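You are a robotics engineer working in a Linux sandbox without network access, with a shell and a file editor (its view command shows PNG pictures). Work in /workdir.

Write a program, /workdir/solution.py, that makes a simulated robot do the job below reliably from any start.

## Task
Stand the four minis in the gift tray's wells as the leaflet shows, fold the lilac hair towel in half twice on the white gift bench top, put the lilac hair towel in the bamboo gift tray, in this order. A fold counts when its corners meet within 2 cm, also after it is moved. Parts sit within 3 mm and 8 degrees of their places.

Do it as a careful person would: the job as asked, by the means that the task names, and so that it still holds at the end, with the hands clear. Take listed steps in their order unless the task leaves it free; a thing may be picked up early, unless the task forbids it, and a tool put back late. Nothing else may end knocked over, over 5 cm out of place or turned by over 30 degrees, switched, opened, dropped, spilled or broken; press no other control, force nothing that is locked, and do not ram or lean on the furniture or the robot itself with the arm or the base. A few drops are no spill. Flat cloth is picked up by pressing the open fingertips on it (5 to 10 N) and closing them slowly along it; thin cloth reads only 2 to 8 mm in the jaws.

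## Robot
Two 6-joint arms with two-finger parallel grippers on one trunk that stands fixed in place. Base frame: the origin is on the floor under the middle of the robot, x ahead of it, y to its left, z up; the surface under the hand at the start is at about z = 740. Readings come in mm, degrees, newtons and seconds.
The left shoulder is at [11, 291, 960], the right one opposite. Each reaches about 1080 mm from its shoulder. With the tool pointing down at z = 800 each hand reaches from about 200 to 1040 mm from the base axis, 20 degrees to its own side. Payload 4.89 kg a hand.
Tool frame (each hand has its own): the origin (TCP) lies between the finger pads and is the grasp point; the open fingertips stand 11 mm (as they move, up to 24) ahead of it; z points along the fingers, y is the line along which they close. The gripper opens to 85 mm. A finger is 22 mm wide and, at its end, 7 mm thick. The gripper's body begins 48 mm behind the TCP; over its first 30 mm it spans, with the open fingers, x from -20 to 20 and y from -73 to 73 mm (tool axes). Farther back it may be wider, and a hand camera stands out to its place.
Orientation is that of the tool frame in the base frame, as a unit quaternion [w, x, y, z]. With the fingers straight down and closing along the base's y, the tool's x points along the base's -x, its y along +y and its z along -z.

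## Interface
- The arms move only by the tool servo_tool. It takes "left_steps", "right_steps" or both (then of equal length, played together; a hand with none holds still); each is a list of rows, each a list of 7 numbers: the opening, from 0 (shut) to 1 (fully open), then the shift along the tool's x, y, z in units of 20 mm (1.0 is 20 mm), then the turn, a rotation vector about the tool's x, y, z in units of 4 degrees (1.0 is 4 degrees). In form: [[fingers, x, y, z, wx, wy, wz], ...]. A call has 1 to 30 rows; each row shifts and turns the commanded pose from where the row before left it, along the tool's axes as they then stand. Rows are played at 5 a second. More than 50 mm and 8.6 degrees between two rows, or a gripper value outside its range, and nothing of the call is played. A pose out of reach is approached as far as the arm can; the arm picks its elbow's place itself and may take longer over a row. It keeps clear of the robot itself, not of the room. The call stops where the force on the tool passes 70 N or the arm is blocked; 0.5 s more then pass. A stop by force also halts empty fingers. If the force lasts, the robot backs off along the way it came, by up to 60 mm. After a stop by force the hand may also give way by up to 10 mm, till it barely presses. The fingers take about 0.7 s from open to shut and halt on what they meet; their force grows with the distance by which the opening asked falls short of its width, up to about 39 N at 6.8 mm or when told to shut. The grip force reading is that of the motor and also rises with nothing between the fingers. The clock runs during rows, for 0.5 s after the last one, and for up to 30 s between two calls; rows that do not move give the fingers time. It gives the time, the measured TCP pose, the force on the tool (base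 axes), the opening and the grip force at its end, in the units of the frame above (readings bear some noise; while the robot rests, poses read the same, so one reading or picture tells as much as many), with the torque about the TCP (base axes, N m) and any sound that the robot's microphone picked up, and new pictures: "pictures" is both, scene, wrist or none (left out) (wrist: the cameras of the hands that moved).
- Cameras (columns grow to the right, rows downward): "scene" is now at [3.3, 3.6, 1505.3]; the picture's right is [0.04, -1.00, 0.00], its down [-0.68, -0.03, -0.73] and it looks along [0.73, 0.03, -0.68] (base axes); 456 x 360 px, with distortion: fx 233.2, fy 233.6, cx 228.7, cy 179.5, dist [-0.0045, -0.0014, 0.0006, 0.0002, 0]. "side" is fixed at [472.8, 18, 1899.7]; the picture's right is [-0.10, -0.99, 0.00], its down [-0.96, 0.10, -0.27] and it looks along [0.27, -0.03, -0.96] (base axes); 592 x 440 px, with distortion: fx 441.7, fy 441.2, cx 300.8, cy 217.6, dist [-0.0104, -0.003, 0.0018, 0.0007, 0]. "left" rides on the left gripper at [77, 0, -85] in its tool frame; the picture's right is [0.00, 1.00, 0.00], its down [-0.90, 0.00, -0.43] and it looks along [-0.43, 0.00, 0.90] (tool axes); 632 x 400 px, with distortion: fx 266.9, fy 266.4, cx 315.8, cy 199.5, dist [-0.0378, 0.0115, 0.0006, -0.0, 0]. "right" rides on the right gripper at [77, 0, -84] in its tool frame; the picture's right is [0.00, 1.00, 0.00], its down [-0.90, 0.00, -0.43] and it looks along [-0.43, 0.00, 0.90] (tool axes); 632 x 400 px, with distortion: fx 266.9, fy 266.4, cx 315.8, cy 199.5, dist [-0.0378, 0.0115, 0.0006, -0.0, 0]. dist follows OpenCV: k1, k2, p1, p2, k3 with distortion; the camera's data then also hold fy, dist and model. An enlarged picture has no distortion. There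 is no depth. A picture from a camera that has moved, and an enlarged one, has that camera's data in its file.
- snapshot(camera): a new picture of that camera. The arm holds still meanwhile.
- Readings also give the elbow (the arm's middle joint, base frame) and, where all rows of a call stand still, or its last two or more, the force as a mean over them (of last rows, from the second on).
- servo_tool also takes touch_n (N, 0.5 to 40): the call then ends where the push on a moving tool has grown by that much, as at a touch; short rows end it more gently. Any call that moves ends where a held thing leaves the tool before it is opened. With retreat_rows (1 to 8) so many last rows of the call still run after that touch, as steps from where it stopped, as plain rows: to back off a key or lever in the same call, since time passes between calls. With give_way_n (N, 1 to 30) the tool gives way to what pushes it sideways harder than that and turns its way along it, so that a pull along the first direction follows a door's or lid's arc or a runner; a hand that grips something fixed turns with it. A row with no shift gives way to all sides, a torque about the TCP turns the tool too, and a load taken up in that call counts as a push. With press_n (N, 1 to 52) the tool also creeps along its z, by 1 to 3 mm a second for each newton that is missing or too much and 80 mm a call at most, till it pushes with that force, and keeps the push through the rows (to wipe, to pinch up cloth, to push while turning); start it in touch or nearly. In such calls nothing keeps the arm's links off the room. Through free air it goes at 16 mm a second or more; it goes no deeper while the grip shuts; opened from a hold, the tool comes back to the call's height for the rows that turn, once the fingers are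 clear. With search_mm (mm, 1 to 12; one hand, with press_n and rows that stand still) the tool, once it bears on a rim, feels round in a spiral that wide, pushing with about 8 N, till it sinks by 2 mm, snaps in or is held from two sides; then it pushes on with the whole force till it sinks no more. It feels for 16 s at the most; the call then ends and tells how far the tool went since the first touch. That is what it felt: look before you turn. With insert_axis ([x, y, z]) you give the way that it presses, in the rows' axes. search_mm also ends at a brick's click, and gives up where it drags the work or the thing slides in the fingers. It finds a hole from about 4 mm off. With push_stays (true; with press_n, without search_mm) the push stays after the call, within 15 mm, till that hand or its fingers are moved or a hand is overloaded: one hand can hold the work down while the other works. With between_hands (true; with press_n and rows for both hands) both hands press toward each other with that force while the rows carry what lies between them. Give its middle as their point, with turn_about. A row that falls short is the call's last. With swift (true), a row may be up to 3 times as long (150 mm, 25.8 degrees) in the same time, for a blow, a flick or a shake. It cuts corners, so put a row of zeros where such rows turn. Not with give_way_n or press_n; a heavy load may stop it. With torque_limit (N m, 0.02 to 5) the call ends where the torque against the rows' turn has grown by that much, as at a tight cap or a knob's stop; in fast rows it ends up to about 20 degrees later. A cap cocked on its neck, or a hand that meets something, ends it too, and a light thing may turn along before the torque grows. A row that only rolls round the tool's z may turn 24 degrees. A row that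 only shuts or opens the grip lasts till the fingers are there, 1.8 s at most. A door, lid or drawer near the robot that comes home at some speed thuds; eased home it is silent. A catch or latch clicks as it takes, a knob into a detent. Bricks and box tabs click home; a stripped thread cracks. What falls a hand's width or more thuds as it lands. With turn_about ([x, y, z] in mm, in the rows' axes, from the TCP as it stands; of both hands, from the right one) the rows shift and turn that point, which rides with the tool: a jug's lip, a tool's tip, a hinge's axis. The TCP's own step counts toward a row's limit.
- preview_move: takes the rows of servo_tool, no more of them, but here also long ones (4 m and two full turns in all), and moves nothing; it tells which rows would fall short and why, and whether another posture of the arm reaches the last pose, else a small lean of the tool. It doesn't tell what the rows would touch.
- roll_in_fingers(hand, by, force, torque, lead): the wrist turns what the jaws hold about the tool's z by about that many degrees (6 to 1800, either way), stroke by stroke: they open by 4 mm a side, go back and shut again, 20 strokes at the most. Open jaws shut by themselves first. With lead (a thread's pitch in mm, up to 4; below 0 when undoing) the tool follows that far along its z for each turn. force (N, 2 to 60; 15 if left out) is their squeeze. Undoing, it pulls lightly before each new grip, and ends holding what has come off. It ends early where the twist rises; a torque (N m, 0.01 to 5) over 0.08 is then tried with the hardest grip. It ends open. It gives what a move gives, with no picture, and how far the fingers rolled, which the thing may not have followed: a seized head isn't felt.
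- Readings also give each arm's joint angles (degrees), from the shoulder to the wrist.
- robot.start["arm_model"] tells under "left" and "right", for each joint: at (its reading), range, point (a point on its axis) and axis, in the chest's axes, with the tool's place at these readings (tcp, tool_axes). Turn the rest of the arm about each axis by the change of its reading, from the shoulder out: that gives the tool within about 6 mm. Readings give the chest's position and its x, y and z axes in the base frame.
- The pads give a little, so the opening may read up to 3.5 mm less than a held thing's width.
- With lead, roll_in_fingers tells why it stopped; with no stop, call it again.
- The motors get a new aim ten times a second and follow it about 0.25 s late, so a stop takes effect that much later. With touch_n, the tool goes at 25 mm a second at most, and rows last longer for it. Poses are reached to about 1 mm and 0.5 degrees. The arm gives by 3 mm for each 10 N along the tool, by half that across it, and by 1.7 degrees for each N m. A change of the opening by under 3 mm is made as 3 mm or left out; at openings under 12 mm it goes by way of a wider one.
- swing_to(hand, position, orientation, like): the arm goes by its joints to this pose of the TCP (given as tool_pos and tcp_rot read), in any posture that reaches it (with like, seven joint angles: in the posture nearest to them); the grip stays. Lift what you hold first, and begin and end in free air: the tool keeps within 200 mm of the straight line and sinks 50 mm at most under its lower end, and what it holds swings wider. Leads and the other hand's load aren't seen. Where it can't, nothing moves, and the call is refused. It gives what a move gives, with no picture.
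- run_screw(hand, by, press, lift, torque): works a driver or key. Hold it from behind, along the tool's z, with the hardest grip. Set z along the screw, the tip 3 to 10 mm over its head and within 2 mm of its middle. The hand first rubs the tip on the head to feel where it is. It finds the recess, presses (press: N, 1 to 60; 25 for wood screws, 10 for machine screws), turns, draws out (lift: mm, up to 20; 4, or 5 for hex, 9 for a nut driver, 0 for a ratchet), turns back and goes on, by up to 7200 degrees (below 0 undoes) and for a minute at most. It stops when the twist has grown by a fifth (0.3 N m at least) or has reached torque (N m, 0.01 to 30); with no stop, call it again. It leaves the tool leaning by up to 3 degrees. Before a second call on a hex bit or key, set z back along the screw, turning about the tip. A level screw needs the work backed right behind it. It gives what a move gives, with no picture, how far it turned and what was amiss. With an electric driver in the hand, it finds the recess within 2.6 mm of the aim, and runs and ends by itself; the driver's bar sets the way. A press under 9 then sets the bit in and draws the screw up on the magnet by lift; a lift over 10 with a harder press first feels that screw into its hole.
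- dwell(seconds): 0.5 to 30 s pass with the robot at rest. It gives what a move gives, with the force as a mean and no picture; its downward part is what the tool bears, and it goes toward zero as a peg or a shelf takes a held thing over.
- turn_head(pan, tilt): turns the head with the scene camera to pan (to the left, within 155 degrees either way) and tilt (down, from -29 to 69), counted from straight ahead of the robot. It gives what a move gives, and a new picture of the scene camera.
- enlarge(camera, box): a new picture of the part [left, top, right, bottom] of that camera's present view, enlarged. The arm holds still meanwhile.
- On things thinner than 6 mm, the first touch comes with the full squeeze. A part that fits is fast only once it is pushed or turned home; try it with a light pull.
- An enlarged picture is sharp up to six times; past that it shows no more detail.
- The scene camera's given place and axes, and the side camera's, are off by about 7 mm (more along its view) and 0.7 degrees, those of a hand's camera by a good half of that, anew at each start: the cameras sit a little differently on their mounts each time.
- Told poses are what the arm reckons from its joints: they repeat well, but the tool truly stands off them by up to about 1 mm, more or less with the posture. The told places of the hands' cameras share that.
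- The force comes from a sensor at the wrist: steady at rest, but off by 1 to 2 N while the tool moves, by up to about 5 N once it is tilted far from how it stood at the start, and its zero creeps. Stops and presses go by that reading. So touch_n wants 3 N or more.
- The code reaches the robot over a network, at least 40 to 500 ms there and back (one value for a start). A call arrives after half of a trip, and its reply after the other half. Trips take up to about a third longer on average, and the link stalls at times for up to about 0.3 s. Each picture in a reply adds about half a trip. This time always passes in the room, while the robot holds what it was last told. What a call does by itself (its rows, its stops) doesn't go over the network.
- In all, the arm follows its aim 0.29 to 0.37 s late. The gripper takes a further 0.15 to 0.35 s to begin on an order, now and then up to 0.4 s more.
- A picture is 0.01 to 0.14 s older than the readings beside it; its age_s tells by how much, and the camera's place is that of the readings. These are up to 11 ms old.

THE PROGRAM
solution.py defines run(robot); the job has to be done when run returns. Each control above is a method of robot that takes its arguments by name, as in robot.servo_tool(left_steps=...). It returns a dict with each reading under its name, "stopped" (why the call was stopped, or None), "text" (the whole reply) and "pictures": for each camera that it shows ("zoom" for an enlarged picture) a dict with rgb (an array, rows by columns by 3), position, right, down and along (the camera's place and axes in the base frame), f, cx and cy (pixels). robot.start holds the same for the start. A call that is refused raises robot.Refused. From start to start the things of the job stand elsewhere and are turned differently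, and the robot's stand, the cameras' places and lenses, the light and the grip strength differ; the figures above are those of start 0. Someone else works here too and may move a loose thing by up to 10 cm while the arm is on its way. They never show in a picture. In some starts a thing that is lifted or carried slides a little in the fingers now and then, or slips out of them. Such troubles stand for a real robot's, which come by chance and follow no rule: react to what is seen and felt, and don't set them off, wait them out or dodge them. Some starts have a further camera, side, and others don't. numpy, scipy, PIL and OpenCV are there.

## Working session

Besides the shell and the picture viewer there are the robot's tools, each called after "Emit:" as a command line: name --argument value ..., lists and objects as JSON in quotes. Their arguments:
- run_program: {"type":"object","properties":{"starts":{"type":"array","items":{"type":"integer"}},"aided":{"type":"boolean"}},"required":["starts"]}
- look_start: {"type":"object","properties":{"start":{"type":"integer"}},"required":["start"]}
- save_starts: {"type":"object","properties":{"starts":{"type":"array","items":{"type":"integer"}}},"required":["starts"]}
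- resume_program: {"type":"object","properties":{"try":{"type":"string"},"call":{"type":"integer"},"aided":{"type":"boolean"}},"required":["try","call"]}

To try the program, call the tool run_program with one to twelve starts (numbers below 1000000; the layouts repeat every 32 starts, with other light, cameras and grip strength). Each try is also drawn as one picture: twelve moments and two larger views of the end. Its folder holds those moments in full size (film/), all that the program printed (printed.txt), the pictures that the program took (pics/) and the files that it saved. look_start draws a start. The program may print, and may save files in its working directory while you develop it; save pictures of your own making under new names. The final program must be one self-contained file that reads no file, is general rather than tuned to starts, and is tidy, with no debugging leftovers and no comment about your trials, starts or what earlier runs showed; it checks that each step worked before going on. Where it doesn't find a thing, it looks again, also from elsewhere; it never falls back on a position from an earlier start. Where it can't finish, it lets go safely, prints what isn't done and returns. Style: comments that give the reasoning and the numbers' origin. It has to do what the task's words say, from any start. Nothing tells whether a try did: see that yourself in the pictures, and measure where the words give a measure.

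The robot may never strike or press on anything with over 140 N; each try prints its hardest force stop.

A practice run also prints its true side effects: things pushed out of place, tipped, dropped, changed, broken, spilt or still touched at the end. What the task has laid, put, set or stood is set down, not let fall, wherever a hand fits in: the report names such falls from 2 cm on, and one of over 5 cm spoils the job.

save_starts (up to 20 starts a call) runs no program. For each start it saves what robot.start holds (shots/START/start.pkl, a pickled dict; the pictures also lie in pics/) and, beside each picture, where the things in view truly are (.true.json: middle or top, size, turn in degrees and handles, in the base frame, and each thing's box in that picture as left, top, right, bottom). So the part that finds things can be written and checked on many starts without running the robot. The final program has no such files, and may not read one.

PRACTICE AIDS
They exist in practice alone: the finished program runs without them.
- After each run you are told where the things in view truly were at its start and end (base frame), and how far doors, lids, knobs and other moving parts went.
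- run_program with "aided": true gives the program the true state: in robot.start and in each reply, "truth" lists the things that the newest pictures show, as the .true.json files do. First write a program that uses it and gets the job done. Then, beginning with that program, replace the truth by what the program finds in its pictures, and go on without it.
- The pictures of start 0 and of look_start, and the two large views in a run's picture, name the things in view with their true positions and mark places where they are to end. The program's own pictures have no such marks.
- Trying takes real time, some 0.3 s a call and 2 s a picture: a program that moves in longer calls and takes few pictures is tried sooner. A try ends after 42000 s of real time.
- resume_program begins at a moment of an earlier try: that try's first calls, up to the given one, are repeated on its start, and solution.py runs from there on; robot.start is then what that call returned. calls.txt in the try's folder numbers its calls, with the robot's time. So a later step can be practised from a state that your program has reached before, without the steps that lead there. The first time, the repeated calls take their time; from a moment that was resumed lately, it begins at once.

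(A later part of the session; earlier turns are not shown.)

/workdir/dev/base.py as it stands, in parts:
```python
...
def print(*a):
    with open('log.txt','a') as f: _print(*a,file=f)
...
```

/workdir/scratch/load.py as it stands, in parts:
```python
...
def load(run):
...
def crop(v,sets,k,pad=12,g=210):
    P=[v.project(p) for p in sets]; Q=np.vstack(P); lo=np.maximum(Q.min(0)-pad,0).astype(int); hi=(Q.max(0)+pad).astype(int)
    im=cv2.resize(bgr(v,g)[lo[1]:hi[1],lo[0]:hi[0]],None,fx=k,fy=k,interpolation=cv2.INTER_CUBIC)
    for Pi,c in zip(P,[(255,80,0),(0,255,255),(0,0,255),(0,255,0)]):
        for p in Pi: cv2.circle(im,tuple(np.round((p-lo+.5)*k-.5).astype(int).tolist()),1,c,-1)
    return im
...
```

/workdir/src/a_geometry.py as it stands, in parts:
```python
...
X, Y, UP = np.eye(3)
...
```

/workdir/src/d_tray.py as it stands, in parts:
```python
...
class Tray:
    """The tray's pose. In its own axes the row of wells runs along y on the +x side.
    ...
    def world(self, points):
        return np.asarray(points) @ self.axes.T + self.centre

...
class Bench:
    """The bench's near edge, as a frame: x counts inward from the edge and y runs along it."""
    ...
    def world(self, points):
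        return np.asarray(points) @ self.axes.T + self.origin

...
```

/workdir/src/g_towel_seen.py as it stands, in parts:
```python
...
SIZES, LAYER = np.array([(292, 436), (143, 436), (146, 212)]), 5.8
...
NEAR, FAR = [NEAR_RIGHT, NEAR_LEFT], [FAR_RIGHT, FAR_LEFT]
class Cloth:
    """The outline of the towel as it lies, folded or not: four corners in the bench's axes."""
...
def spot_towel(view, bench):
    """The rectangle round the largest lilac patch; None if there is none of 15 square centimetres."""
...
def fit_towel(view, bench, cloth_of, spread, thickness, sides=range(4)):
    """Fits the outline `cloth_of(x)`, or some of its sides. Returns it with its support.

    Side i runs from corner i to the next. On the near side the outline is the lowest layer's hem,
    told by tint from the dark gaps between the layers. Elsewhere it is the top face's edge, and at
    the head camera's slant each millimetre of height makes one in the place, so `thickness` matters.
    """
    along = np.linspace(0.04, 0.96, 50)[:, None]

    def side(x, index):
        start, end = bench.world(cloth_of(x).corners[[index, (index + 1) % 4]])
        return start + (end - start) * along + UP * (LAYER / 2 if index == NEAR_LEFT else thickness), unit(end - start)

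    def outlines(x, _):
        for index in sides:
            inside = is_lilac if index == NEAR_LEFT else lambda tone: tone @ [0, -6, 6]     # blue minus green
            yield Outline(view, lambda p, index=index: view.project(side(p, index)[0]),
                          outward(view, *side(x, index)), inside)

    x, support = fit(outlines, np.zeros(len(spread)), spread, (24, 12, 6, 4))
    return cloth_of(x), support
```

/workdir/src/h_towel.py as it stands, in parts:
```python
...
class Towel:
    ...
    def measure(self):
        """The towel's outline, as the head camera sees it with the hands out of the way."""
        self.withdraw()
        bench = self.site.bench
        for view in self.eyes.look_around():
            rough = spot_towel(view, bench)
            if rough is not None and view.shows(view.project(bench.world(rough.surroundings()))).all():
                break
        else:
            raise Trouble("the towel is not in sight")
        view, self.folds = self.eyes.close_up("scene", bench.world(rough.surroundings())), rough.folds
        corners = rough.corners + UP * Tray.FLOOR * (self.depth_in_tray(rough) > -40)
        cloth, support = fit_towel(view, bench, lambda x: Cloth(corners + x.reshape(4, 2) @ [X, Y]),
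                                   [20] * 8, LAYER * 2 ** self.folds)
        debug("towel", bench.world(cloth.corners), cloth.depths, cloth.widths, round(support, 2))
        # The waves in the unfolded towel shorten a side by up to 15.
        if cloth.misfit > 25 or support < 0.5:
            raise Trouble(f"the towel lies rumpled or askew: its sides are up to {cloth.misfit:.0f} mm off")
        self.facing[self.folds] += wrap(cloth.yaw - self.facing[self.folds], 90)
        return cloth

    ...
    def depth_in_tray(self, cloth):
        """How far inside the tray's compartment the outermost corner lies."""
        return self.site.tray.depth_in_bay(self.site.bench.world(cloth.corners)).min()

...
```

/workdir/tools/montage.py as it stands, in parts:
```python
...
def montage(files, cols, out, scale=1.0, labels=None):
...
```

```bash
cd /workdir && cat scratch/load.py && ls runs/026_start4138 runs/026_start4138/pics | tail -30 && grep -n "def is_lilac" -A8 src/*.py && grep -n "^def fit(" -B45 -A50 src/c_camera.py
```

```text
import glob,pickle,time,json,sys
debug=lambda *a,**k:None
for f in sorted(glob.glob('/workdir/src/[a-y]_*.py')): exec(compile(open(f).read(),f,'exec'))
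np.set_printoptions(precision=2,suppress=True,linewidth=220)
sys.path.insert(0,'/workdir/tools'); from montage import montage
def load(run):
    d=glob.glob(f'/workdir/runs/{run}')[0]; M=pickle.load(open(d+'/meta.pkl','rb'))
    F=[f for f in sorted(glob.glob(d+'/pics/*.png')) if not f.split('/')[-1].startswith('000_')]
    K=[l.split()[3] for l in open(d+'/calls.txt') if l.split()[3] in ('snapshot','enlarge','turn_head')]
    F=[f for f,k in zip(F[::-1],K[::-1]) if k!='turn_head'][::-1]
    F=F[len(F)-len(M):]; out=[]
    for m,f in zip(M,F):
        a=Arms.__new__(Arms); a.readings=m['readings']; e=Eyes(a); e.mounts[m['camera']]=m['mount']
        e.newest[m['camera']]=type('W',(),dict(white=m['white']))
        v=e.view(m['camera'],dict(m['picture'],rgb=cv2.imread(f)[...,::-1])); v.arms=a; v.file=f; v.truth=m['truth']; v.call=m['call']; v.camera=m['camera']; out.append(v)
    return [None]+out
def bgr(v,g=210): return np.clip(v.tone*g,0,255).astype(np.uint8)[...,::-1].copy()
def crop(v,sets,k,pad=12,g=210):
    P=[v.project(p) for p in sets]; Q=np.vstack(P); lo=np.maximum(Q.min(0)-pad,0).astype(int); hi=(Q.max(0)+pad).astype(int)
    im=cv2.resize(bgr(v,g)[lo[1]:hi[1],lo[0]:hi[0]],None,fx=k,fy=k,interpolation=cv2.INTER_CUBIC)
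    for Pi,c in zip(P,[(255,80,0),(0,255,255),(0,0,255),(0,255,0)]):
        for p in Pi: cv2.circle(im,tuple(np.round((p-lo+.5)*k-.5).astype(int).tolist()),1,c,-1)
    return im
def sil(v,m,st): return np.vstack([silhouette(v,so)[0] for so in solids(m,st)])
def truth(start):
    T={}
    for f in glob.glob(f'/workdir/shots/{start%32}/pics/*.true.json'):
        J=json.load(open(f)); J=J if isinstance(J,list) else next(v for v in J.values() if isinstance(v,list))
        for t in J: T[t['name']+('_top' if 'top' in t else '')]=t
    return T
265_zoom.json
265_zoom.png
267_scene.json
267_scene.png
272_zoom.json
272_zoom.png
279_scene.json
279_scene.png
280_zoom.json
280_zoom.png
281_scene.json
281_scene.png
282_zoom.json
282_zoom.png
283_scene.json
283_scene.png
284_zoom.json
284_zoom.png
285_scene.json
285_scene.png
286_zoom.json
286_zoom.png
287_scene.json
287_scene.png
288_zoom.json
288_zoom.png
289_scene.json
289_scene.png
290_zoom.json
290_zoom.png
src/c_camera.py:106:def is_lilac(tone):
src/c_camera.py-107-    """The towel's tint is (0.16, 0.33); nothing else on the bench is that blue."""
src/c_camera.py-108-    _, red, blue = tints(tone)
src/c_camera.py-109-    return ramp(blue, 0.1, 0.25) * ramp(red, 0.02, 0.08)
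src/c_camera.py-110-
src/c_camera.py-111-
src/c_camera.py-112-# A model's outline in one view: `pixels(x)` gives its points for the parameters x, `normals` point
src/c_camera.py-113-# outward, and `inside` tells the inner side by its colour (None: any step in colour will do).
src/c_camera.py-114-# An `optional` outline may be covered, so it helps a fit but does not count in its support.
102-    _, red, blue = tints(tone)
103-    return ramp(red - blue, 0.2, 0.55) * ramp(blue, -0.05, -0.25)
104-
105-
106-def is_lilac(tone):
107-    """The towel's tint is (0.16, 0.33); nothing else on the bench is that blue."""
108-    _, red, blue = tints(tone)
109-    return ramp(blue, 0.1, 0.25) * ramp(red, 0.02, 0.08)
110-
111-
112-# A model's outline in one view: `pixels(x)` gives its points for the parameters x, `normals` point
113-# outward, and `inside` tells the inner side by its colour (None: any step in colour will do).
114-# An `optional` outline may be covered, so it helps a fit but does not count in its support.
115-Outline = namedtuple("Outline", "view pixels normals inside optional", defaults=(False,))
116-
117-
118-def find_edges(outline, pixels, reach):
119-    """The strongest step along each normal within `reach` pixels, and whether it can be used."""
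120-    offsets = np.arange(-reach - 1.5, reach + 1.6, 0.5)
121-    lines = pixels[:, None] + outline.normals[:, None] * offsets[:, None]
122-    tones = sample(outline.view.tone, lines)
123-    if outline.inside is None:
124-        steps = np.linalg.norm(tones[:, :-4] - tones[:, 4:], axis=2) / 0.05
125-    else:
126-        share = outline.inside(tones)
127-        steps = (share[:, :-4] - share[:, 4:]) / 0.3
128-    peak = np.argmax(steps, axis=1)
129-    inner = np.clip(peak, 1, steps.shape[1] - 2)
130-    before, top, after = (steps[np.arange(len(peak)), inner + i] for i in (-1, 0, 1))
131-    shift = offsets[inner + 2] + 0.25 * (before - after) / np.minimum(before - 2 * top + after, -1e-6)
132-    visible = outline.view.shows(lines).all(axis=1)
133-    found = visible & (peak == inner) & (top > 1)
134-    return pixels + outline.normals * np.where(found, shift, 0)[:, None], found, visible
135-
136-
137-def best_shift(view, points, normals):
138-    """The level shift, of up to 15, that lays a model's lines along the most edges, and their share on edges."""
139-    steps = np.arange(-15, 15.1, 1.25)
140-    shifts = level_grid(steps, steps, 0).reshape(-1, 3)
141-    shown = view.shows(view.project(points))
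142-    along = sample(view.edge_directions, view.project(points[shown] + shifts[:, None])) * doubled(*normals[shown].T)
143-    shares = along.sum(axis=(1, 2)) / max(shown.sum(), 20)
144-    return shifts[shares.argmax()], shares.max()
145-
146-
147:def fit(outlines, start, spread, reaches):
148-    """Moves a model's parameters until its outlines lie on edges in the pictures.
149-
150-    `outlines(x, reach)` lists them, `spread` is how far each parameter may be expected from
151-    `start`, and `reaches` are the shrinking search ranges in pixels. Returns the parameters and
152-    the share of the visible outline that ends within half of the last range from an edge.
153-    """
154-    start, stiffness = np.array(start, float), np.array(spread, float) ** -2
155-    x = start.copy()
156-    for reach in reaches:
157-        matches = [(o, *find_edges(o, o.pixels(x), reach)) for o in outlines(x, reach)]
158-
159-        def misses(params):
160-            return np.concatenate([((o.pixels(params) - edges) * o.normals).sum(axis=1)[found]
161-                                   for o, edges, found, _ in matches])
162-
163-        miss = misses(x)
164-        slopes = np.stack([(misses(x + 1e-3 * e) - miss) / 1e-3 for e in np.eye(len(x))], axis=1)
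165-        for scale in np.geomspace(reach, max(reach / 8, 0.3), 6):
166-            weights = 1 / (1 + (miss / scale) ** 2)     # Cauchy weights let stray edges go
167-            x = x - np.linalg.solve(slopes.T @ (slopes * weights[:, None]) + np.diag(stiffness),
168-                                    slopes.T @ (weights * miss) + stiffness * (x - start))
169-            miss = misses(x)
170-    counted = np.concatenate([np.full(found.sum(), not o.optional) for o, _, found, _ in matches])
171-    in_sight = sum(int(visible.sum()) for o, _, _, visible in matches if not o.optional)
172-    return x, float((np.abs(miss[counted]) < reaches[-1] / 2).sum()) / max(in_sight, 20)
173-
174-
175-class Eyes:
176-    """Takes pictures with the head camera ("scene") and the hand cameras."""
177-
178-    def __init__(self, arms):
179-        self.arms = arms
180-        self.mounts = {camera: np.zeros(6) for camera in ("scene", *HANDS)}
181-        self.newest = {}
182-
183-    def view(self, camera, picture):
184-        white = self.newest[camera].white if camera in self.newest else None
185-        view = View(picture, self.mounts[camera], white)
186-        if camera in HANDS:
187-            point, axes = self.arms.point(camera), self.arms.axes(camera)
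188-            sections = finger_sections(self.arms.width(camera)) + [2, 2, -2, 2]     # a margin all round
189-            links = [[(x, side * y, z) for z, half, *ys in pair for x in (-half, half) for y in ys]
190-                     for pair in zip(sections, sections[1:]) for side in (-1, 1)]
191-            palm = box_around(-63 * UP, [22, 52, 17])
192-            view = view.without(point + np.array([*links, palm]) @ axes.T)
193-        return view
194-
195-    def look(self, camera):
196-        picture = self.arms.call("snapshot", camera=camera)["pictures"][camera]
197-        self.newest[camera] = self.view(camera, picture)
```

View /workdir/runs/026_start4138/film.png

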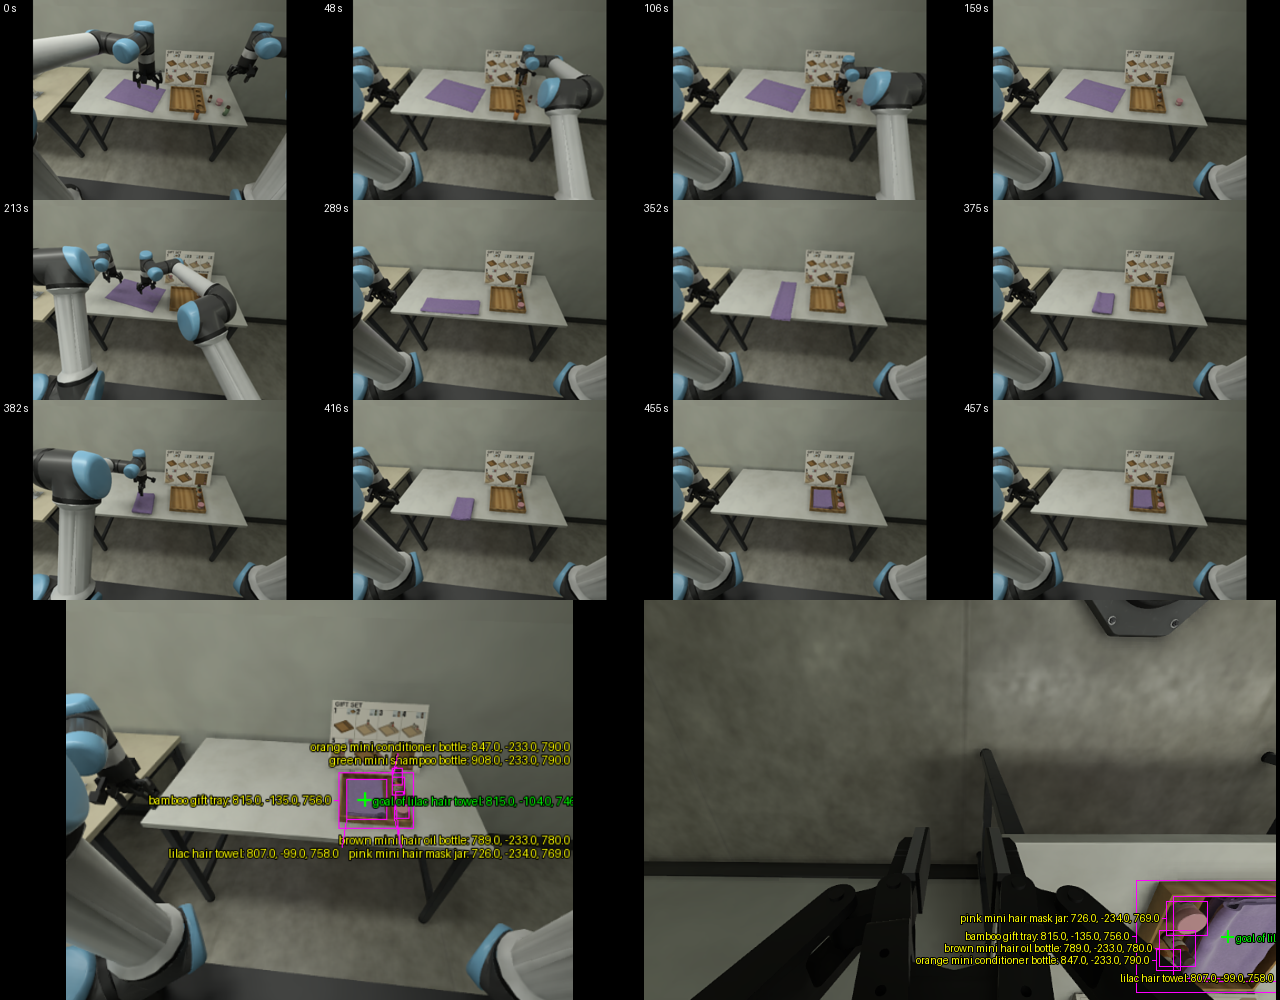

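```bash
cd /workdir && cat scratch/t21.py; grep -n "bench" runs/026_start4138/log.txt | head -3; grep -n "class Bench" -A25 src/*.py | head -60
```

```text
exec(open('/workdir/scratch/load.py').read())
D=pickle.load(open('/workdir/scratch/T.pkl','rb'))
def mk(x):
    v=View.__new__(View); v.__dict__.update(x); v.tone=cv2.imread(v.file)[...,::-1].astype(np.float32)/v.white
    v.hidden=np.zeros(v.tone.shape[:2],np.float32); return v
rows=[]
for d in D:
    w,v=map(mk,d['views']); bench=Bench(*d['bench']); rough=spot_towel(w,bench); f=rough.folds
    intray=apart(d['C'][0],d['tray'])<190 and f==2
    cloth,sup=outline_of_towel(v,bench,rough,6*intray) if 'outline_of_towel' in globals() else fit_towel(v,bench,lambda x: Cloth(rough.corners+np.c_[x.reshape(4,2),[6*intray]*4]),[20]*8,LAYER*2**f)
    C=bench.local(d['C']); E=[]
    for c in cloth.corners:
        near=C[np.hypot(*(C-c).T[:2])<45]
        E.append((c-near.mean(0))[:2] if len(near) else [np.nan]*2)
    kind=(f,'tray' if intray else 'over' if C[:,0].min()<-8 else 'on', bool(cloth.depths.mean()>cloth.widths.mean()))
    rows.append((kind,d['run'],d['p'],np.r_[np.ravel(E),cloth.depths,cloth.widths,sup*100,cloth.misfit]))
import warnings; warnings.simplefilter('ignore')
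np.set_printoptions(precision=0,formatter={'float':lambda x:f'{x:4.0f}'})
print(' '*36+'NRx  NRy  FRx  FRy  FLx  FLy  NLx  NLy')
for k in sorted({r[0] for r in rows}):
    A=np.array([r[3] for r in rows if r[0]==k])
    for n,fn in (('min',np.nanmin),('med',np.nanmedian),('max',np.nanmax)): print(f'{str(k):24}{len(A):4} {n} ',fn(A,axis=0))
src/d_tray.py:70:class Bench:
src/d_tray.py-71-    """The bench's near edge, as a frame: x counts inward from the edge and y runs along it."""
src/d_tray.py-72-
src/d_tray.py-73-    def __init__(self, x, yaw):
src/d_tray.py-74-        self.origin, self.yaw, self.axes = X * x, yaw, spin(yaw)
src/d_tray.py-75-
src/d_tray.py-76-    def world(self, points):
src/d_tray.py-77-        return np.asarray(points) @ self.axes.T + self.origin
src/d_tray.py-78-
src/d_tray.py-79-    def local(self, points):
src/d_tray.py-80-        return (points - self.origin) @ self.axes
src/d_tray.py-81-
src/d_tray.py-82-
src/d_tray.py-83-def outward(view, points, directions):
src/d_tray.py-84-    """Picture normals of a curve that runs anticlockwise as seen from above."""
src/d_tray.py-85-    along = view.project(points + directions) - view.project(points - directions)
src/d_tray.py-86-    return unit(along[:, ::-1] * [-1, 1])
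src/d_tray.py-87-
src/d_tray.py-88-
src/d_tray.py-89-def tray_outlines(view, x, reach, mount_of=lambda x: None):
src/d_tray.py-90-    """The tray's outlines for the pose x[:3].
src/d_tray.py-91-
src/d_tray.py-92-    Wide searches go by the wood's colour, which has no look-alikes. Narrow ones add the wells and
src/d_tray.py-93-    take the step in red minus blue, which neither blur nor a shadow on the bench displaces.
src/d_tray.py-94-    """
src/d_tray.py-95-    tray = Tray(*x[:3])
```

```bash
cd /workdir && head -5 runs/026_start4138/log.txt; cat > scratch/t30.py <<'E'
exec(open('/workdir/scratch/load.py').read())
V=load('026_start4138'); bench=Bench(600,0); ims=[]
for p in (85,89,93):
    w,v=V[p],V[p+1]; rough=spot_towel(w,bench)
    corners=rough.corners+UP*Tray.FLOOR
    cloth,s=fit_towel(v,bench,lambda x: Cloth(corners + x.reshape(4, 2) @ [X, Y]),[20]*8,LAYER*4)
    print(bench.world(rough.corners)[:,:2].round().tolist(),bench.world(cloth.corners)[:,:2].round().tolist(),s)
    ring=lambda c,h: np.vstack([np.linspace(a,b,30) for a,b in zip(bench.world(c),np.roll(bench.world(c),-1,0))])+UP*h
    ims.append(crop(v,[ring(corners,23),ring(cloth.corners,23)],1.5,pad=40))
    t=v.tone; g=np.clip((t@[0,-6,6])*60+128,0,255).astype(np.uint8); ims.append(cv2.cvtColor(g,cv2.COLOR_GRAY2BGR))
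montage(ims,2,'/workdir/scratch/m.png',1)
E
python3 scratch/t30.py
```

```text
[c13 p7 t25] calibrated [ 814.9 -135.5  -90.1  600.5   -0.1    1.6    1.8  -12.9    0.3   -0.1   -0.1   -0.3   -5.8   11.4   -0.6   -0.    -0.5] 0.9609022556390977
[c15 p9 t25] seen green shampoo [ 686.3 -411.6  740. ] 
[c17 p10 t30] seen green shampoo [ 685.9 -411.1  740. ] 
[c17 p10 t30] label 23.5 1.5
[c17 p10 t30] plan 156.43259723748247 0.0 0 30
[[720.0, -176.0], [945.0, -176.0], [945.0, -26.0], [720.0, -26.0]] [[710.0, -175.0], [910.0, -175.0], [982.0, -27.0], [710.0, -26.0]] 0.7
[[720.0, -176.0], [945.0, -176.0], [945.0, -26.0], [720.0, -26.0]] [[710.0, -175.0], [911.0, -175.0], [950.0, -27.0], [710.0, -26.0]] 0.74
[[720.0, -176.0], [945.0, -176.0], [945.0, -26.0], [720.0, -26.0]] [[710.0, -175.0], [912.0, -175.0], [952.0, -27.0], [710.0, -26.0]] 0.735
```

View /workdir/scratch/m.png

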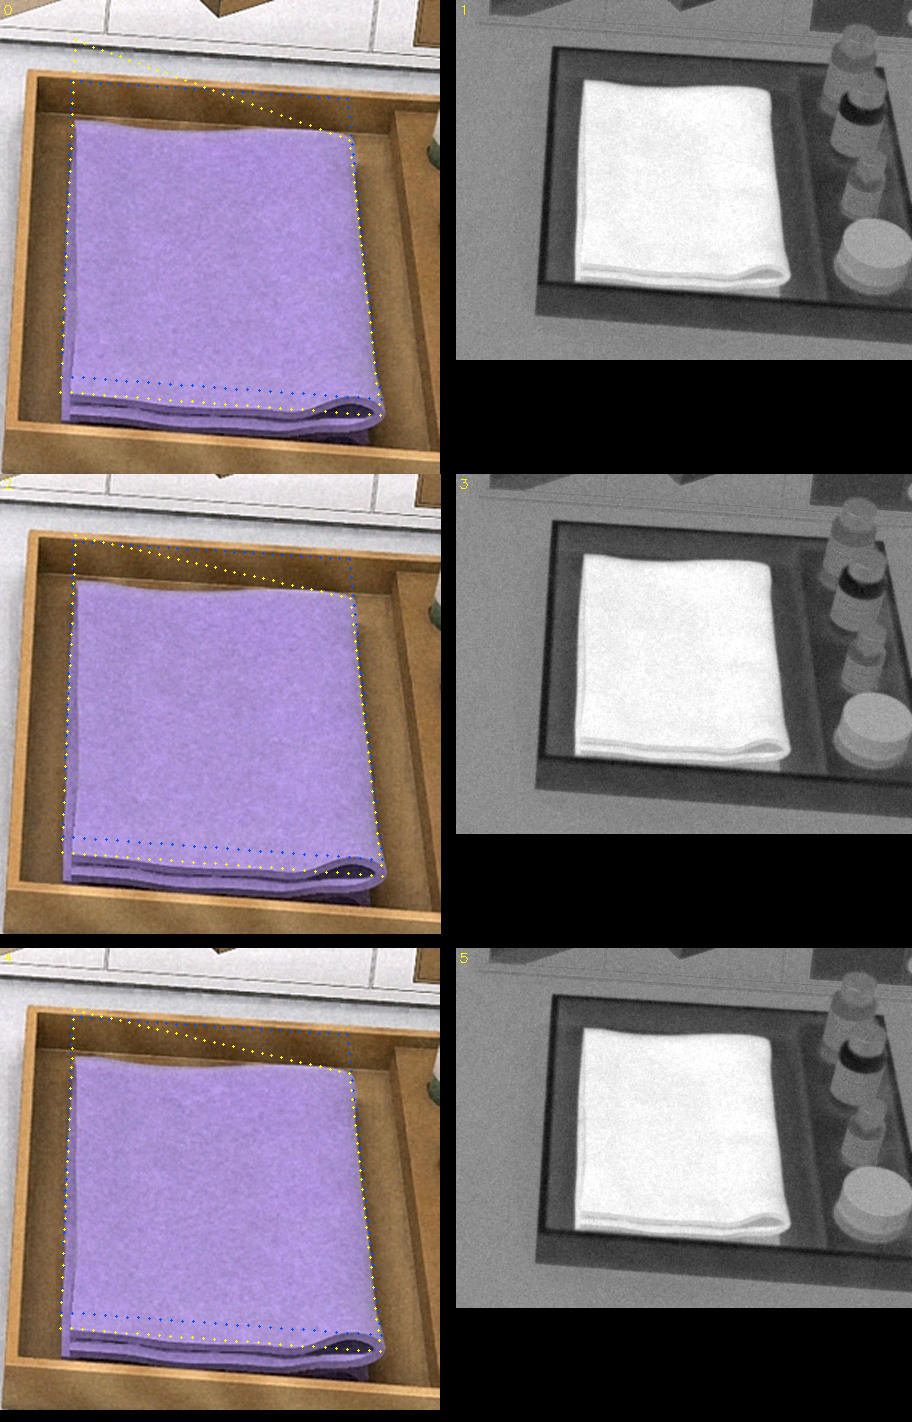

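```bash
cd /workdir && python3 scratch/t21.py > scratch/t21_before.txt; python3 - <<'E'
import sys; sys.path.insert(0,'/workdir/tools'); from sub import sub
sub('h_towel.py','''        corners = rough.corners + UP * Tray.FLOOR * (self.depth_in_tray(rough) > -40)
        cloth, support = fit_towel(view, bench, lambda x: Cloth(corners + x.reshape(4, 2) @ [X, Y]),
                                   [20] * 8, LAYER * 2 ** self.folds)
''','''        cloth, support = outline_of_towel(view, bench, rough, Tray.FLOOR * (self.depth_in_tray(rough) > -60))
''')
open('/workdir/src/g_towel_seen.py','a').write('''

def outline_of_towel(view, bench, rough, floor):
    """Refines the rough rectangle corner by corner, for a towel that lies `floor` above the bench."""
    thickness, corners = LAYER * 2 ** rough.folds, rough.corners + UP * floor
    corners[FAR, 0] -= 1.2 * (floor + thickness - LAYER)      # it was drawn for a single layer, seen 40 degrees down
    return fit_towel(view, bench, lambda x: Cloth(corners + x.reshape(4, 2) @ [X, Y]), [20] * 8, thickness)
''')
sub('g_towel_seen.py','(24, 12, 6, 4)','(36, 24, 12, 6, 4)')
E
python3 scratch/t21.py > scratch/t21_after.txt; cat scratch/t21_before.txt scratch/t21_after.txt; grep -n "def depth_in_bay" -A8 src/d_tray.py
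```

```text
                                    NRx  NRy  FRx  FRy  FLx  FLy  NLx  NLy
(0, 'on', False)          27 min  [   2   -3   -8   -2   -4   -4   -0   -1  279  295  432  433   98    5]
(0, 'on', False)          27 med  [   5   -2   -6    1   -2   -1    1    1  280  296  438  436   98   12]
(0, 'on', False)          27 max  [   7    1   -0    2    1    1    2    5  294  298  442  438  100   13]
(0, 'over', False)         8 min  [ -14   -1   -0    1   -1   -4  -12   -0  297  302  433  433   92   10]
(0, 'over', False)         8 med  [  -1    0    0    2    0   -2   -5    1  298  304  435  435   96   12]
(0, 'over', False)         8 max  [   1    1    1    3    1    1   -3    4  303  305  441  436   98   13]
(1, 'on', False)          16 min  [ nan  nan   -6   -6   -5   -3  nan  nan  134  139  438  434   82    4]
(1, 'on', False)          16 med  [ nan  nan    0   -1   -3    1  nan  nan  139  141  440  438   90    6]
(1, 'on', False)          16 max  [ nan  nan    2    0    1    6  nan  nan  144  144  442  446   96   10]
(1, 'on', True)            7 min  [  -6   -3   -4   -6  nan  nan  nan  nan  431  431  143  142   84    2]
(1, 'on', True)            7 med  [  -3    2   -0   -5  nan  nan  nan  nan  438  436  145  149   89    7]
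(1, 'on', True)            7 max  [  -1    5    2   -0  nan  nan  nan  nan  443  437  150  151   94    8]
(1, 'over', True)          5 min  [ -11   -3   -3   -5  nan  nan  nan  nan  433  437  144  144   88    8]
(1, 'over', True)          5 med  [  -9    1   -0   -4  nan  nan  nan  nan  444  439  149  150   92    8]
(1, 'over', True)          5 max  [  -5    4    2   -1  nan  nan  nan  nan  448  440  150  152   94   12]
(2, 'on', True)           17 min  [ nan  nan   -0  -11  nan  nan   -4   -0  203  198  138  138   74    3]
(2, 'on', True)           17 med  [ nan  nan    3   -4  nan  nan    2    2  209  208  146  144   91    8]
(2, 'on', True)           17 max  [ nan  nan    6    5  nan  nan    3    6  215  212  153  155   95   14]
(2, 'over', True)          7 min  [ nan  nan  nan  nan  nan  nan   -5   -1  201  202  145  141   84    5]
(2, 'over', True)          7 med  [ nan  nan  nan  nan  nan  nan   -3    5  203  210  153  145   86    9]
(2, 'over', True)          7 max  [ nan  nan  nan  nan  nan  nan    4    7  210  212  153  147   90   11]
(2, 'tray', False)         1 min  [ nan  nan  nan  nan   -9    9  nan  nan  152  133  221  223   84   13]
(2, 'tray', False)         1 med  [ nan  nan  nan  nan   -9    9  nan  nan  152  133  221  223   84   13]
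(2, 'tray', False)         1 max  [ nan  nan  nan  nan   -9    9  nan  nan  152  133  221  223   84   13]
(2, 'tray', True)          4 min  [ nan  nan  nan  nan  nan  nan   -9    3  209  207  146  144   92    3]
(2, 'tray', True)          4 med  [ nan  nan  nan  nan  nan  nan   -3    7  211  215  150  147   94    7]
(2, 'tray', True)          4 max  [ nan  nan  nan  nan  nan  nan    3    8  212  222  151  154  100   10]
                                    NRx  NRy  FRx  FRy  FLx  FLy  NLx  NLy
(0, 'on', False)          27 min  [   2   -3   -8   -2   -4   -4   -0   -1  279  295  432  433   97    5]
(0, 'on', False)          27 med  [   5   -2   -6    1   -3   -1    1    1  280  296  438  436   98   12]
(0, 'on', False)          27 max  [   7    1   -0    3    1    1    2    5  294  298  442  438  100   13]
(0, 'over', False)         8 min  [ -14   -1   -0    1   -1   -4  -12   -0  297  302  433  433   91   10]
(0, 'over', False)         8 med  [  -1   -0    0    2    0   -1   -5    1  298  304  435  435   96   12]
(0, 'over', False)         8 max  [   1    1    1    3    1    1   -3    4  303  305  441  436   98   13]
(1, 'on', False)          16 min  [ nan  nan   -6   -6   -5   -3  nan  nan  134  139  438  434   82    4]
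(1, 'on', False)          16 med  [ nan  nan    0   -1   -3    1  nan  nan  139  141  440  438   90    6]
(1, 'on', False)          16 max  [ nan  nan    2    0    1    6  nan  nan  144  144  442  446   96   10]
(1, 'on', True)            7 min  [  -6   -3   -4   -6  nan  nan  nan  nan  431  431  143  141   86    2]
(1, 'on', True)            7 med  [  -3    2   -0   -5  nan  nan  nan  nan  438  436  145  149   88    7]
(1, 'on', True)            7 max  [  -1    5    2   -0  nan  nan  nan  nan  443  437  150  151   94    8]
(1, 'over', True)          5 min  [ -12   -3   -3   -5  nan  nan  nan  nan  433  437  144  144   88    8]
(1, 'over', True)          5 med  [  -9    1   -0   -4  nan  nan  nan  nan  444  439  149  150   92    8]
(1, 'over', True)          5 max  [  -5    4    2   -1  nan  nan  nan  nan  448  440  150  152   95   12]
(2, 'on', True)           17 min  [ nan  nan   -0  -11  nan  nan   -4   -0  203  198  138  138   75    3]
(2, 'on', True)           17 med  [ nan  nan    3   -4  nan  nan    2    2  209  208  146  144   92    8]
(2, 'on', True)           17 max  [ nan  nan    6    5  nan  nan    3    6  215  212  153  155   94   14]
(2, 'over', True)          7 min  [ nan  nan  nan  nan  nan  nan   -5   -1  201  202  145  141   83    5]
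(2, 'over', True)          7 med  [ nan  nan  nan  nan  nan  nan   -3    5  203  210  153  145   86    9]
(2, 'over', True)          7 max  [ nan  nan  nan  nan  nan  nan    4    7  210  212  153  147   90   11]
(2, 'tray', False)         1 min  [ nan  nan  nan  nan   -9    9  nan  nan  152  133  221  223   84   13]
(2, 'tray', False)         1 med  [ nan  nan  nan  nan   -9    9  nan  nan  152  133  221  223   84   13]
(2, 'tray', False)         1 max  [ nan  nan  nan  nan   -9    9  nan  nan  152  133  221  223   84   13]
(2, 'tray', True)          4 min  [ nan  nan  nan  nan  nan  nan   -9    3  209  207  146  144   92    3]
(2, 'tray', True)          4 med  [ nan  nan  nan  nan  nan  nan   -3    7  211  215  150  147   94    7]
(2, 'tray', True)          4 max  [ nan  nan  nan  nan  nan  nan    3    8  212  222  151  154  100   10]
40:    def depth_in_bay(self, points):
41-        """How far inside the compartment's walls these points lie; negative outside."""
42-        return (self.BAY_HALF - np.abs(self.local(points)[:, :2] - [self.BAY_X, 0])).min(axis=1)
43-
44-    def ground(self, points):
45-        """These points, set down on the bench or on the part of the tray that is under them."""
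46-        local = self.local(points)
47-        on_block = (local[:, 0] > self.BAY_X + self.BAY_HALF[0]) & ~self.at_well(points)
48-        heights = (np.abs(local[:, :2]).max(axis=1) < self.HALF) * np.where(on_block, self.BLOCK, self.FLOOR)
```

```bash
cd /workdir && cat runs/026_start4194/log.txt | grep -v "true None" | cut -c1-200 | head -120
```

```text
[c13 p7 t26] calibrated [ 880.5 -323.  -179.4  650.7   -0.1    3.     2.     9.2    0.1   -0.     0.3    1.6   -5.1   -0.9   -0.5    0.2   -0.1] 0.9967637540453075
[c15 p9 t26] seen green shampoo [ 825.9 -619.1  740. ] 
[c17 p10 t32] seen green shampoo [ 825.4 -618.6  740. ] 
[c17 p10 t32] label -46.0 30.0
[c19 p11 t37] seen green shampoo [ 825.6 -618.2  740. ] 
[c19 p11 t37] label -18.0 2.0
[c19 p11 t37] plan 108.59960189432684 0.0 0 30
[c21 p12 t43] seen green shampoo [ 825.  -618.7  740. ] 
[c27 p14 t58] slide [0 0] 0.6 0.28
[c27 p14 t58] tray [0. 0. 0.] [ 879.3 -321.9 -178.4] 0.83
[c29 p14 t60] settle [-0.1  0.6 -0.1]
[c30 p14 t62] settle [-0.3 -0.3 -0.5]
[c31 p14 t63] settle [-0.2 -0.7  0.8]
[c32 p14 t64] settle [ 0.9  0.5 -0.2]
[c33 p14 t68] lowered [ 0.2  0.3 -0. ] [0.2, -0.6, 0.7]
[c37 p15 t78] tray [1.2 0.  0. ] [ 880.3 -323.  -179.4] 0.89
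[c37 p15 t78] seen green shampoo [ 781.5 -418.   746. ] 
[c37 p15 t78] label 89.0 2.0
[c41 p17 t86] seen orange conditioner [ 754.  -572.1  740. ] 
[c43 p18 t92] seen orange conditioner [ 753.4 -571.8  740. ] 
[c43 p18 t92] label 133.0 32.0
[c45 p19 t97] seen orange conditioner [ 753.7 -571.7  740. ] 
[c45 p19 t97] label 144.5 1.5
[c45 p19 t97] plan -53.91719654567021 -0.0 0 21
[c47 p20 t101] seen orange conditioner [ 753.6 -571.7  740. ] 
[c53 p22 t114] slide [0 0] 0.79 0.32
[c53 p22 t114] tray [-1.2  0.   0. ] [ 880.7 -323.1 -179.3] 0.88
[c55 p22 t117] settle [-0.3  0.   0.1]
[c56 p22 t121] lowered [-0.1 -0.2  0.1] [0.1, 0.0, 1.0]
[c60 p23 t129] tray [0. 0. 0.] [ 880.7 -323.4 -179.4] 0.94
[c60 p23 t129] seen orange conditioner [ 782.3 -357.3  746. ] 
[c60 p23 t129] label 90.0 1.0
[c64 p25 t138] seen brown hair oil [ 934.8 -572.9  740. ] 
[c66 p26 t144] seen brown hair oil [ 934.1 -572.2  740. ] 
[c66 p26 t144] label 93.5 3.5
[c68 p27 t148] seen brown hair oil [ 934.4 -571.6  740. ] 
[c68 p27 t148] label 90.5 2.5
[c68 p27 t148] plan 0.08823200894084948 0.0 0 20
[c70 p28 t153] seen brown hair oil [ 933.9 -572.4  740. ] 
[c75 p29 t164] TROUBLE stopped in row 6 (right hand): the held thing left the tool; the commanded pose is now the measured one
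[c79 p31 t169] seen brown hair oil [ 925.8 -583.7  753. ] [-0.5 -0.9  0. ]
[c81 p32 t176] seen brown hair oil [ 926.4 -583.4  753. ] [-0.5 -0.9  0. ]
[c83 p33 t181] seen brown hair oil [ 925.8 -583.1  753. ] [-0.5 -0.9  0. ]
[c85 p34 t185] seen brown hair oil [ 925.8 -582.9  753. ] [-0.5 -0.9  0. ]
[c85 p34 t185] set upright 60 0 30
[c89 p34 t202] TROUBLE stopped in row 23 (right hand): the held thing left the tool; the commanded pose is now the measured one
[c93 p36 t207] seen brown hair oil [ 919.8 -339.1  759. ] [ 0.3 -0.9  0. ]
[c95 p37 t214] seen brown hair oil [ 920.5 -339.3  759. ] [ 0.3 -0.9  0. ]
[c97 p38 t219] tray [-1.2  0.   0. ] [ 880.2 -322.7 -179.4] 0.92
[c97 p38 t219] seen brown hair oil [ 919.3 -338.7  759. ] [ 0.3 -0.9  0. ]
[c99 p39 t223] tray [0. 0. 0.] [ 880.9 -322.6 -179.3] 0.91
[c99 p39 t223] seen brown hair oil [ 920.1 -338.7  759. ] [ 0.3 -0.9  0. ]
[c99 p39 t223] set upright 0 0 -15
[c104 p39 t240] lowered [127.9   9.4  13.6] [0.7, 0.2, 1.5]
[c108 p40 t245] tray [-1.2  0.   0. ] [ 880.3 -322.5 -179.4] 0.91
[c108 p40 t245] seen brown hair oil [ 910.2 -288.   759.6] [ 0.1 -1.  -0. ]
[c110 p41 t250] tray [0. 0. 0.] [ 880.9 -323.1 -179.4] 0.9
[c110 p41 t250] seen brown hair oil [ 910.8 -288.4  759.6] [ 0.1 -1.  -0. ]
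[c110 p41 t250] set upright 60 0 0
[c112 p41 t259] TROUBLE the fingers met something on the way to the brown hair oil
[c116 p43 t265] seen brown hair oil [ 909.2 -288.   759.6] [ 0.1 -1.  -0. ]
[c118 p44 t272] seen brown hair oil [ 910.8 -288.7  759.6] [ 0.1 -1.  -0. ]
[c120 p45 t277] tray [0. 0. 0.] [ 880.4 -322.6 -179.4] 0.91
[c120 p45 t277] seen brown hair oil [ 910.2 -288.   759.6] [ 0.1 -1.  -0. ]
[c122 p46 t282] tray [0. 0. 0.] [ 880.7 -322.7 -179.3] 0.91
[c122 p46 t282] seen brown hair oil [ 910.7 -288.   759.6] [ 0.1 -1.  -0. ]
[c122 p46 t282] set upright 60 0 0
[c124 p46 t290] TROUBLE the fingers met something on the way to the brown hair oil
[c128 p48 t297] seen brown hair oil [ 909.8 -288.2  759.6] [ 0.1 -1.  -0. ]
[c130 p49 t303] seen brown hair oil [ 910.9 -288.9  759.6] [ 0.1 -1.  -0. ]
[c132 p50 t307] tray [0. 0. 0.] [ 880.4 -322.6 -179.4] 0.91
[c132 p50 t307] seen brown hair oil [ 910.4 -288.1  759.6] [ 0.1 -1.  -0. ]
[c134 p51 t312] tray [0. 0. 0.] [ 880.8 -323.1 -179.4] 0.9
[c134 p51 t312] seen brown hair oil [ 910.8 -288.4  759.6] [ 0.1 -1.  -0. ]
[c134 p51 t312] set upright 60 0 0
[c139 p51 t332] lowered [129.8 -24.1   1.8] [-0.2, 0.1, 1.4]
[c143 p52 t338] tray [0. 0. 0.] [ 880.5 -322.7 -179.4] 0.92
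[c143 p52 t338] seen brown hair oil [ 912.7 -327.   746. ] 
[c143 p52 t338] label 132.0 33.0
[c145 p53 t343] tray [0. 0. 0.] [ 880.4 -322.7 -179.5] 0.92
[c145 p53 t343] seen brown hair oil [ 913.2 -326.2  746. ] 
[c145 p53 t343] label 103.5 1.5
[c145 p53 t343] plan -12.964960925694868 -0.0 0 20
[c147 p54 t348] tray [0. 0. 0.] [ 880.5 -323.3 -179.4] 0.92
[c147 p54 t348] seen brown hair oil [ 912.7 -326.8  746. ] 
[c153 p56 t360] slide [0 0] 0.84 0.33
[c153 p56 t360] tray [0. 0. 0.] [ 880.5 -323.4 -179.3] 0.91
[c155 p56 t363] settle [ 0.   0.5 -0.9]
[c156 p56 t364] settle [ 0.1 -0.5  0.4]
[c157 p56 t365] settle [-0.1  0.5  0.2]
[c158 p56 t366] settle [-0.1  0.5 -0.1]
[c159 p56 t370] lowered [-0.5  0.5 -0.1] [-0.1, 0.0, 1.4]
[c163 p57 t377] tray [0. 0. 0.] [ 880.  -323.4 -179.5] 0.9
[c163 p57 t377] seen brown hair oil [ 780.6 -297.8  746. ] 
[c163 p57 t377] label 88.5 1.5
[c167 p59 t386] seen pink hair mask [ 860.3 -541.7  740. ] 
[c169 p60 t393] seen pink hair mask [ 859.7 -541.5  740. ] 
[c169 p60 t393] label 8.5 1.5
[c169 p60 t393] plan 82.09622843772502 0.0 0 23
[c171 p61 t397] seen pink hair mask [ 859.3 -541.2  740. ] 
[c177 p63 t411] slide [0 0] 0.65 0.22
[c177 p63 t411] tray [-1.2  0.   0. ] [ 880.4 -323.4 -179.3] 0.84
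[c179 p63 t413] settle [-0.1 -0.1 -0.3]
[c180 p63 t418] lowered [0.5 0.  0.1] [-0.5, -0.1, 1.4]
[c184 p64 t425] tray [0. 0. 0.] [ 880.2 -323.6 -179.4] 0.94
[c184 p64 t425] seen pink hair mask [ 779.5 -235.2  746. ] 
[c184 p64 t425] label 91.5 1.5
[c188 p66 t434] towel [[703,-120],[979,-170],[1063,257],[772,312]] [281. 296.] [438. 436.] 0.97 
[c192 p70 t434] towel [[703,-120],[979,-170],[1063,257],[772,312]] [281. 296.] [438. 436.] 0.97 
[c192 p70 t434] slide [-80.3  80.1  10.2] 0
[c206 p73 t466] towel [[659,-68],[951,-71],[951,363],[653,370]] [291. 298.] [438. 434.] 0.98 
[c206 p73 t466] hem [8.6 2. ] -0.060512554933009
[c206 p73 t466] slide [-30.3   1.3  -0.1] 0
[c220 p76 t491] towel [[623,-65],[922,-69],[924,365],[621,370]] [299. 303.] [434. 434.] 0.96 
[c220 p76 t491] hem [-19.6 -24.9] 0.15869838448575102
[c225 p77 t506] grip [2.9, 2.9]
[c226 p77 t509] grip [2.9, 2.9]
[c227 p78 t509] towel [[722,-64],[822,-65],[819,369],[719,370]] [4. 3. 0.] 0.63 
[c228 p78 t514] grip [2.9, 2.9]
[c236 p80 t528] towel [[681,-66],[820,-63],[815,372],[672,373]] [139. 143.] [439. 436.] 0.86 
```

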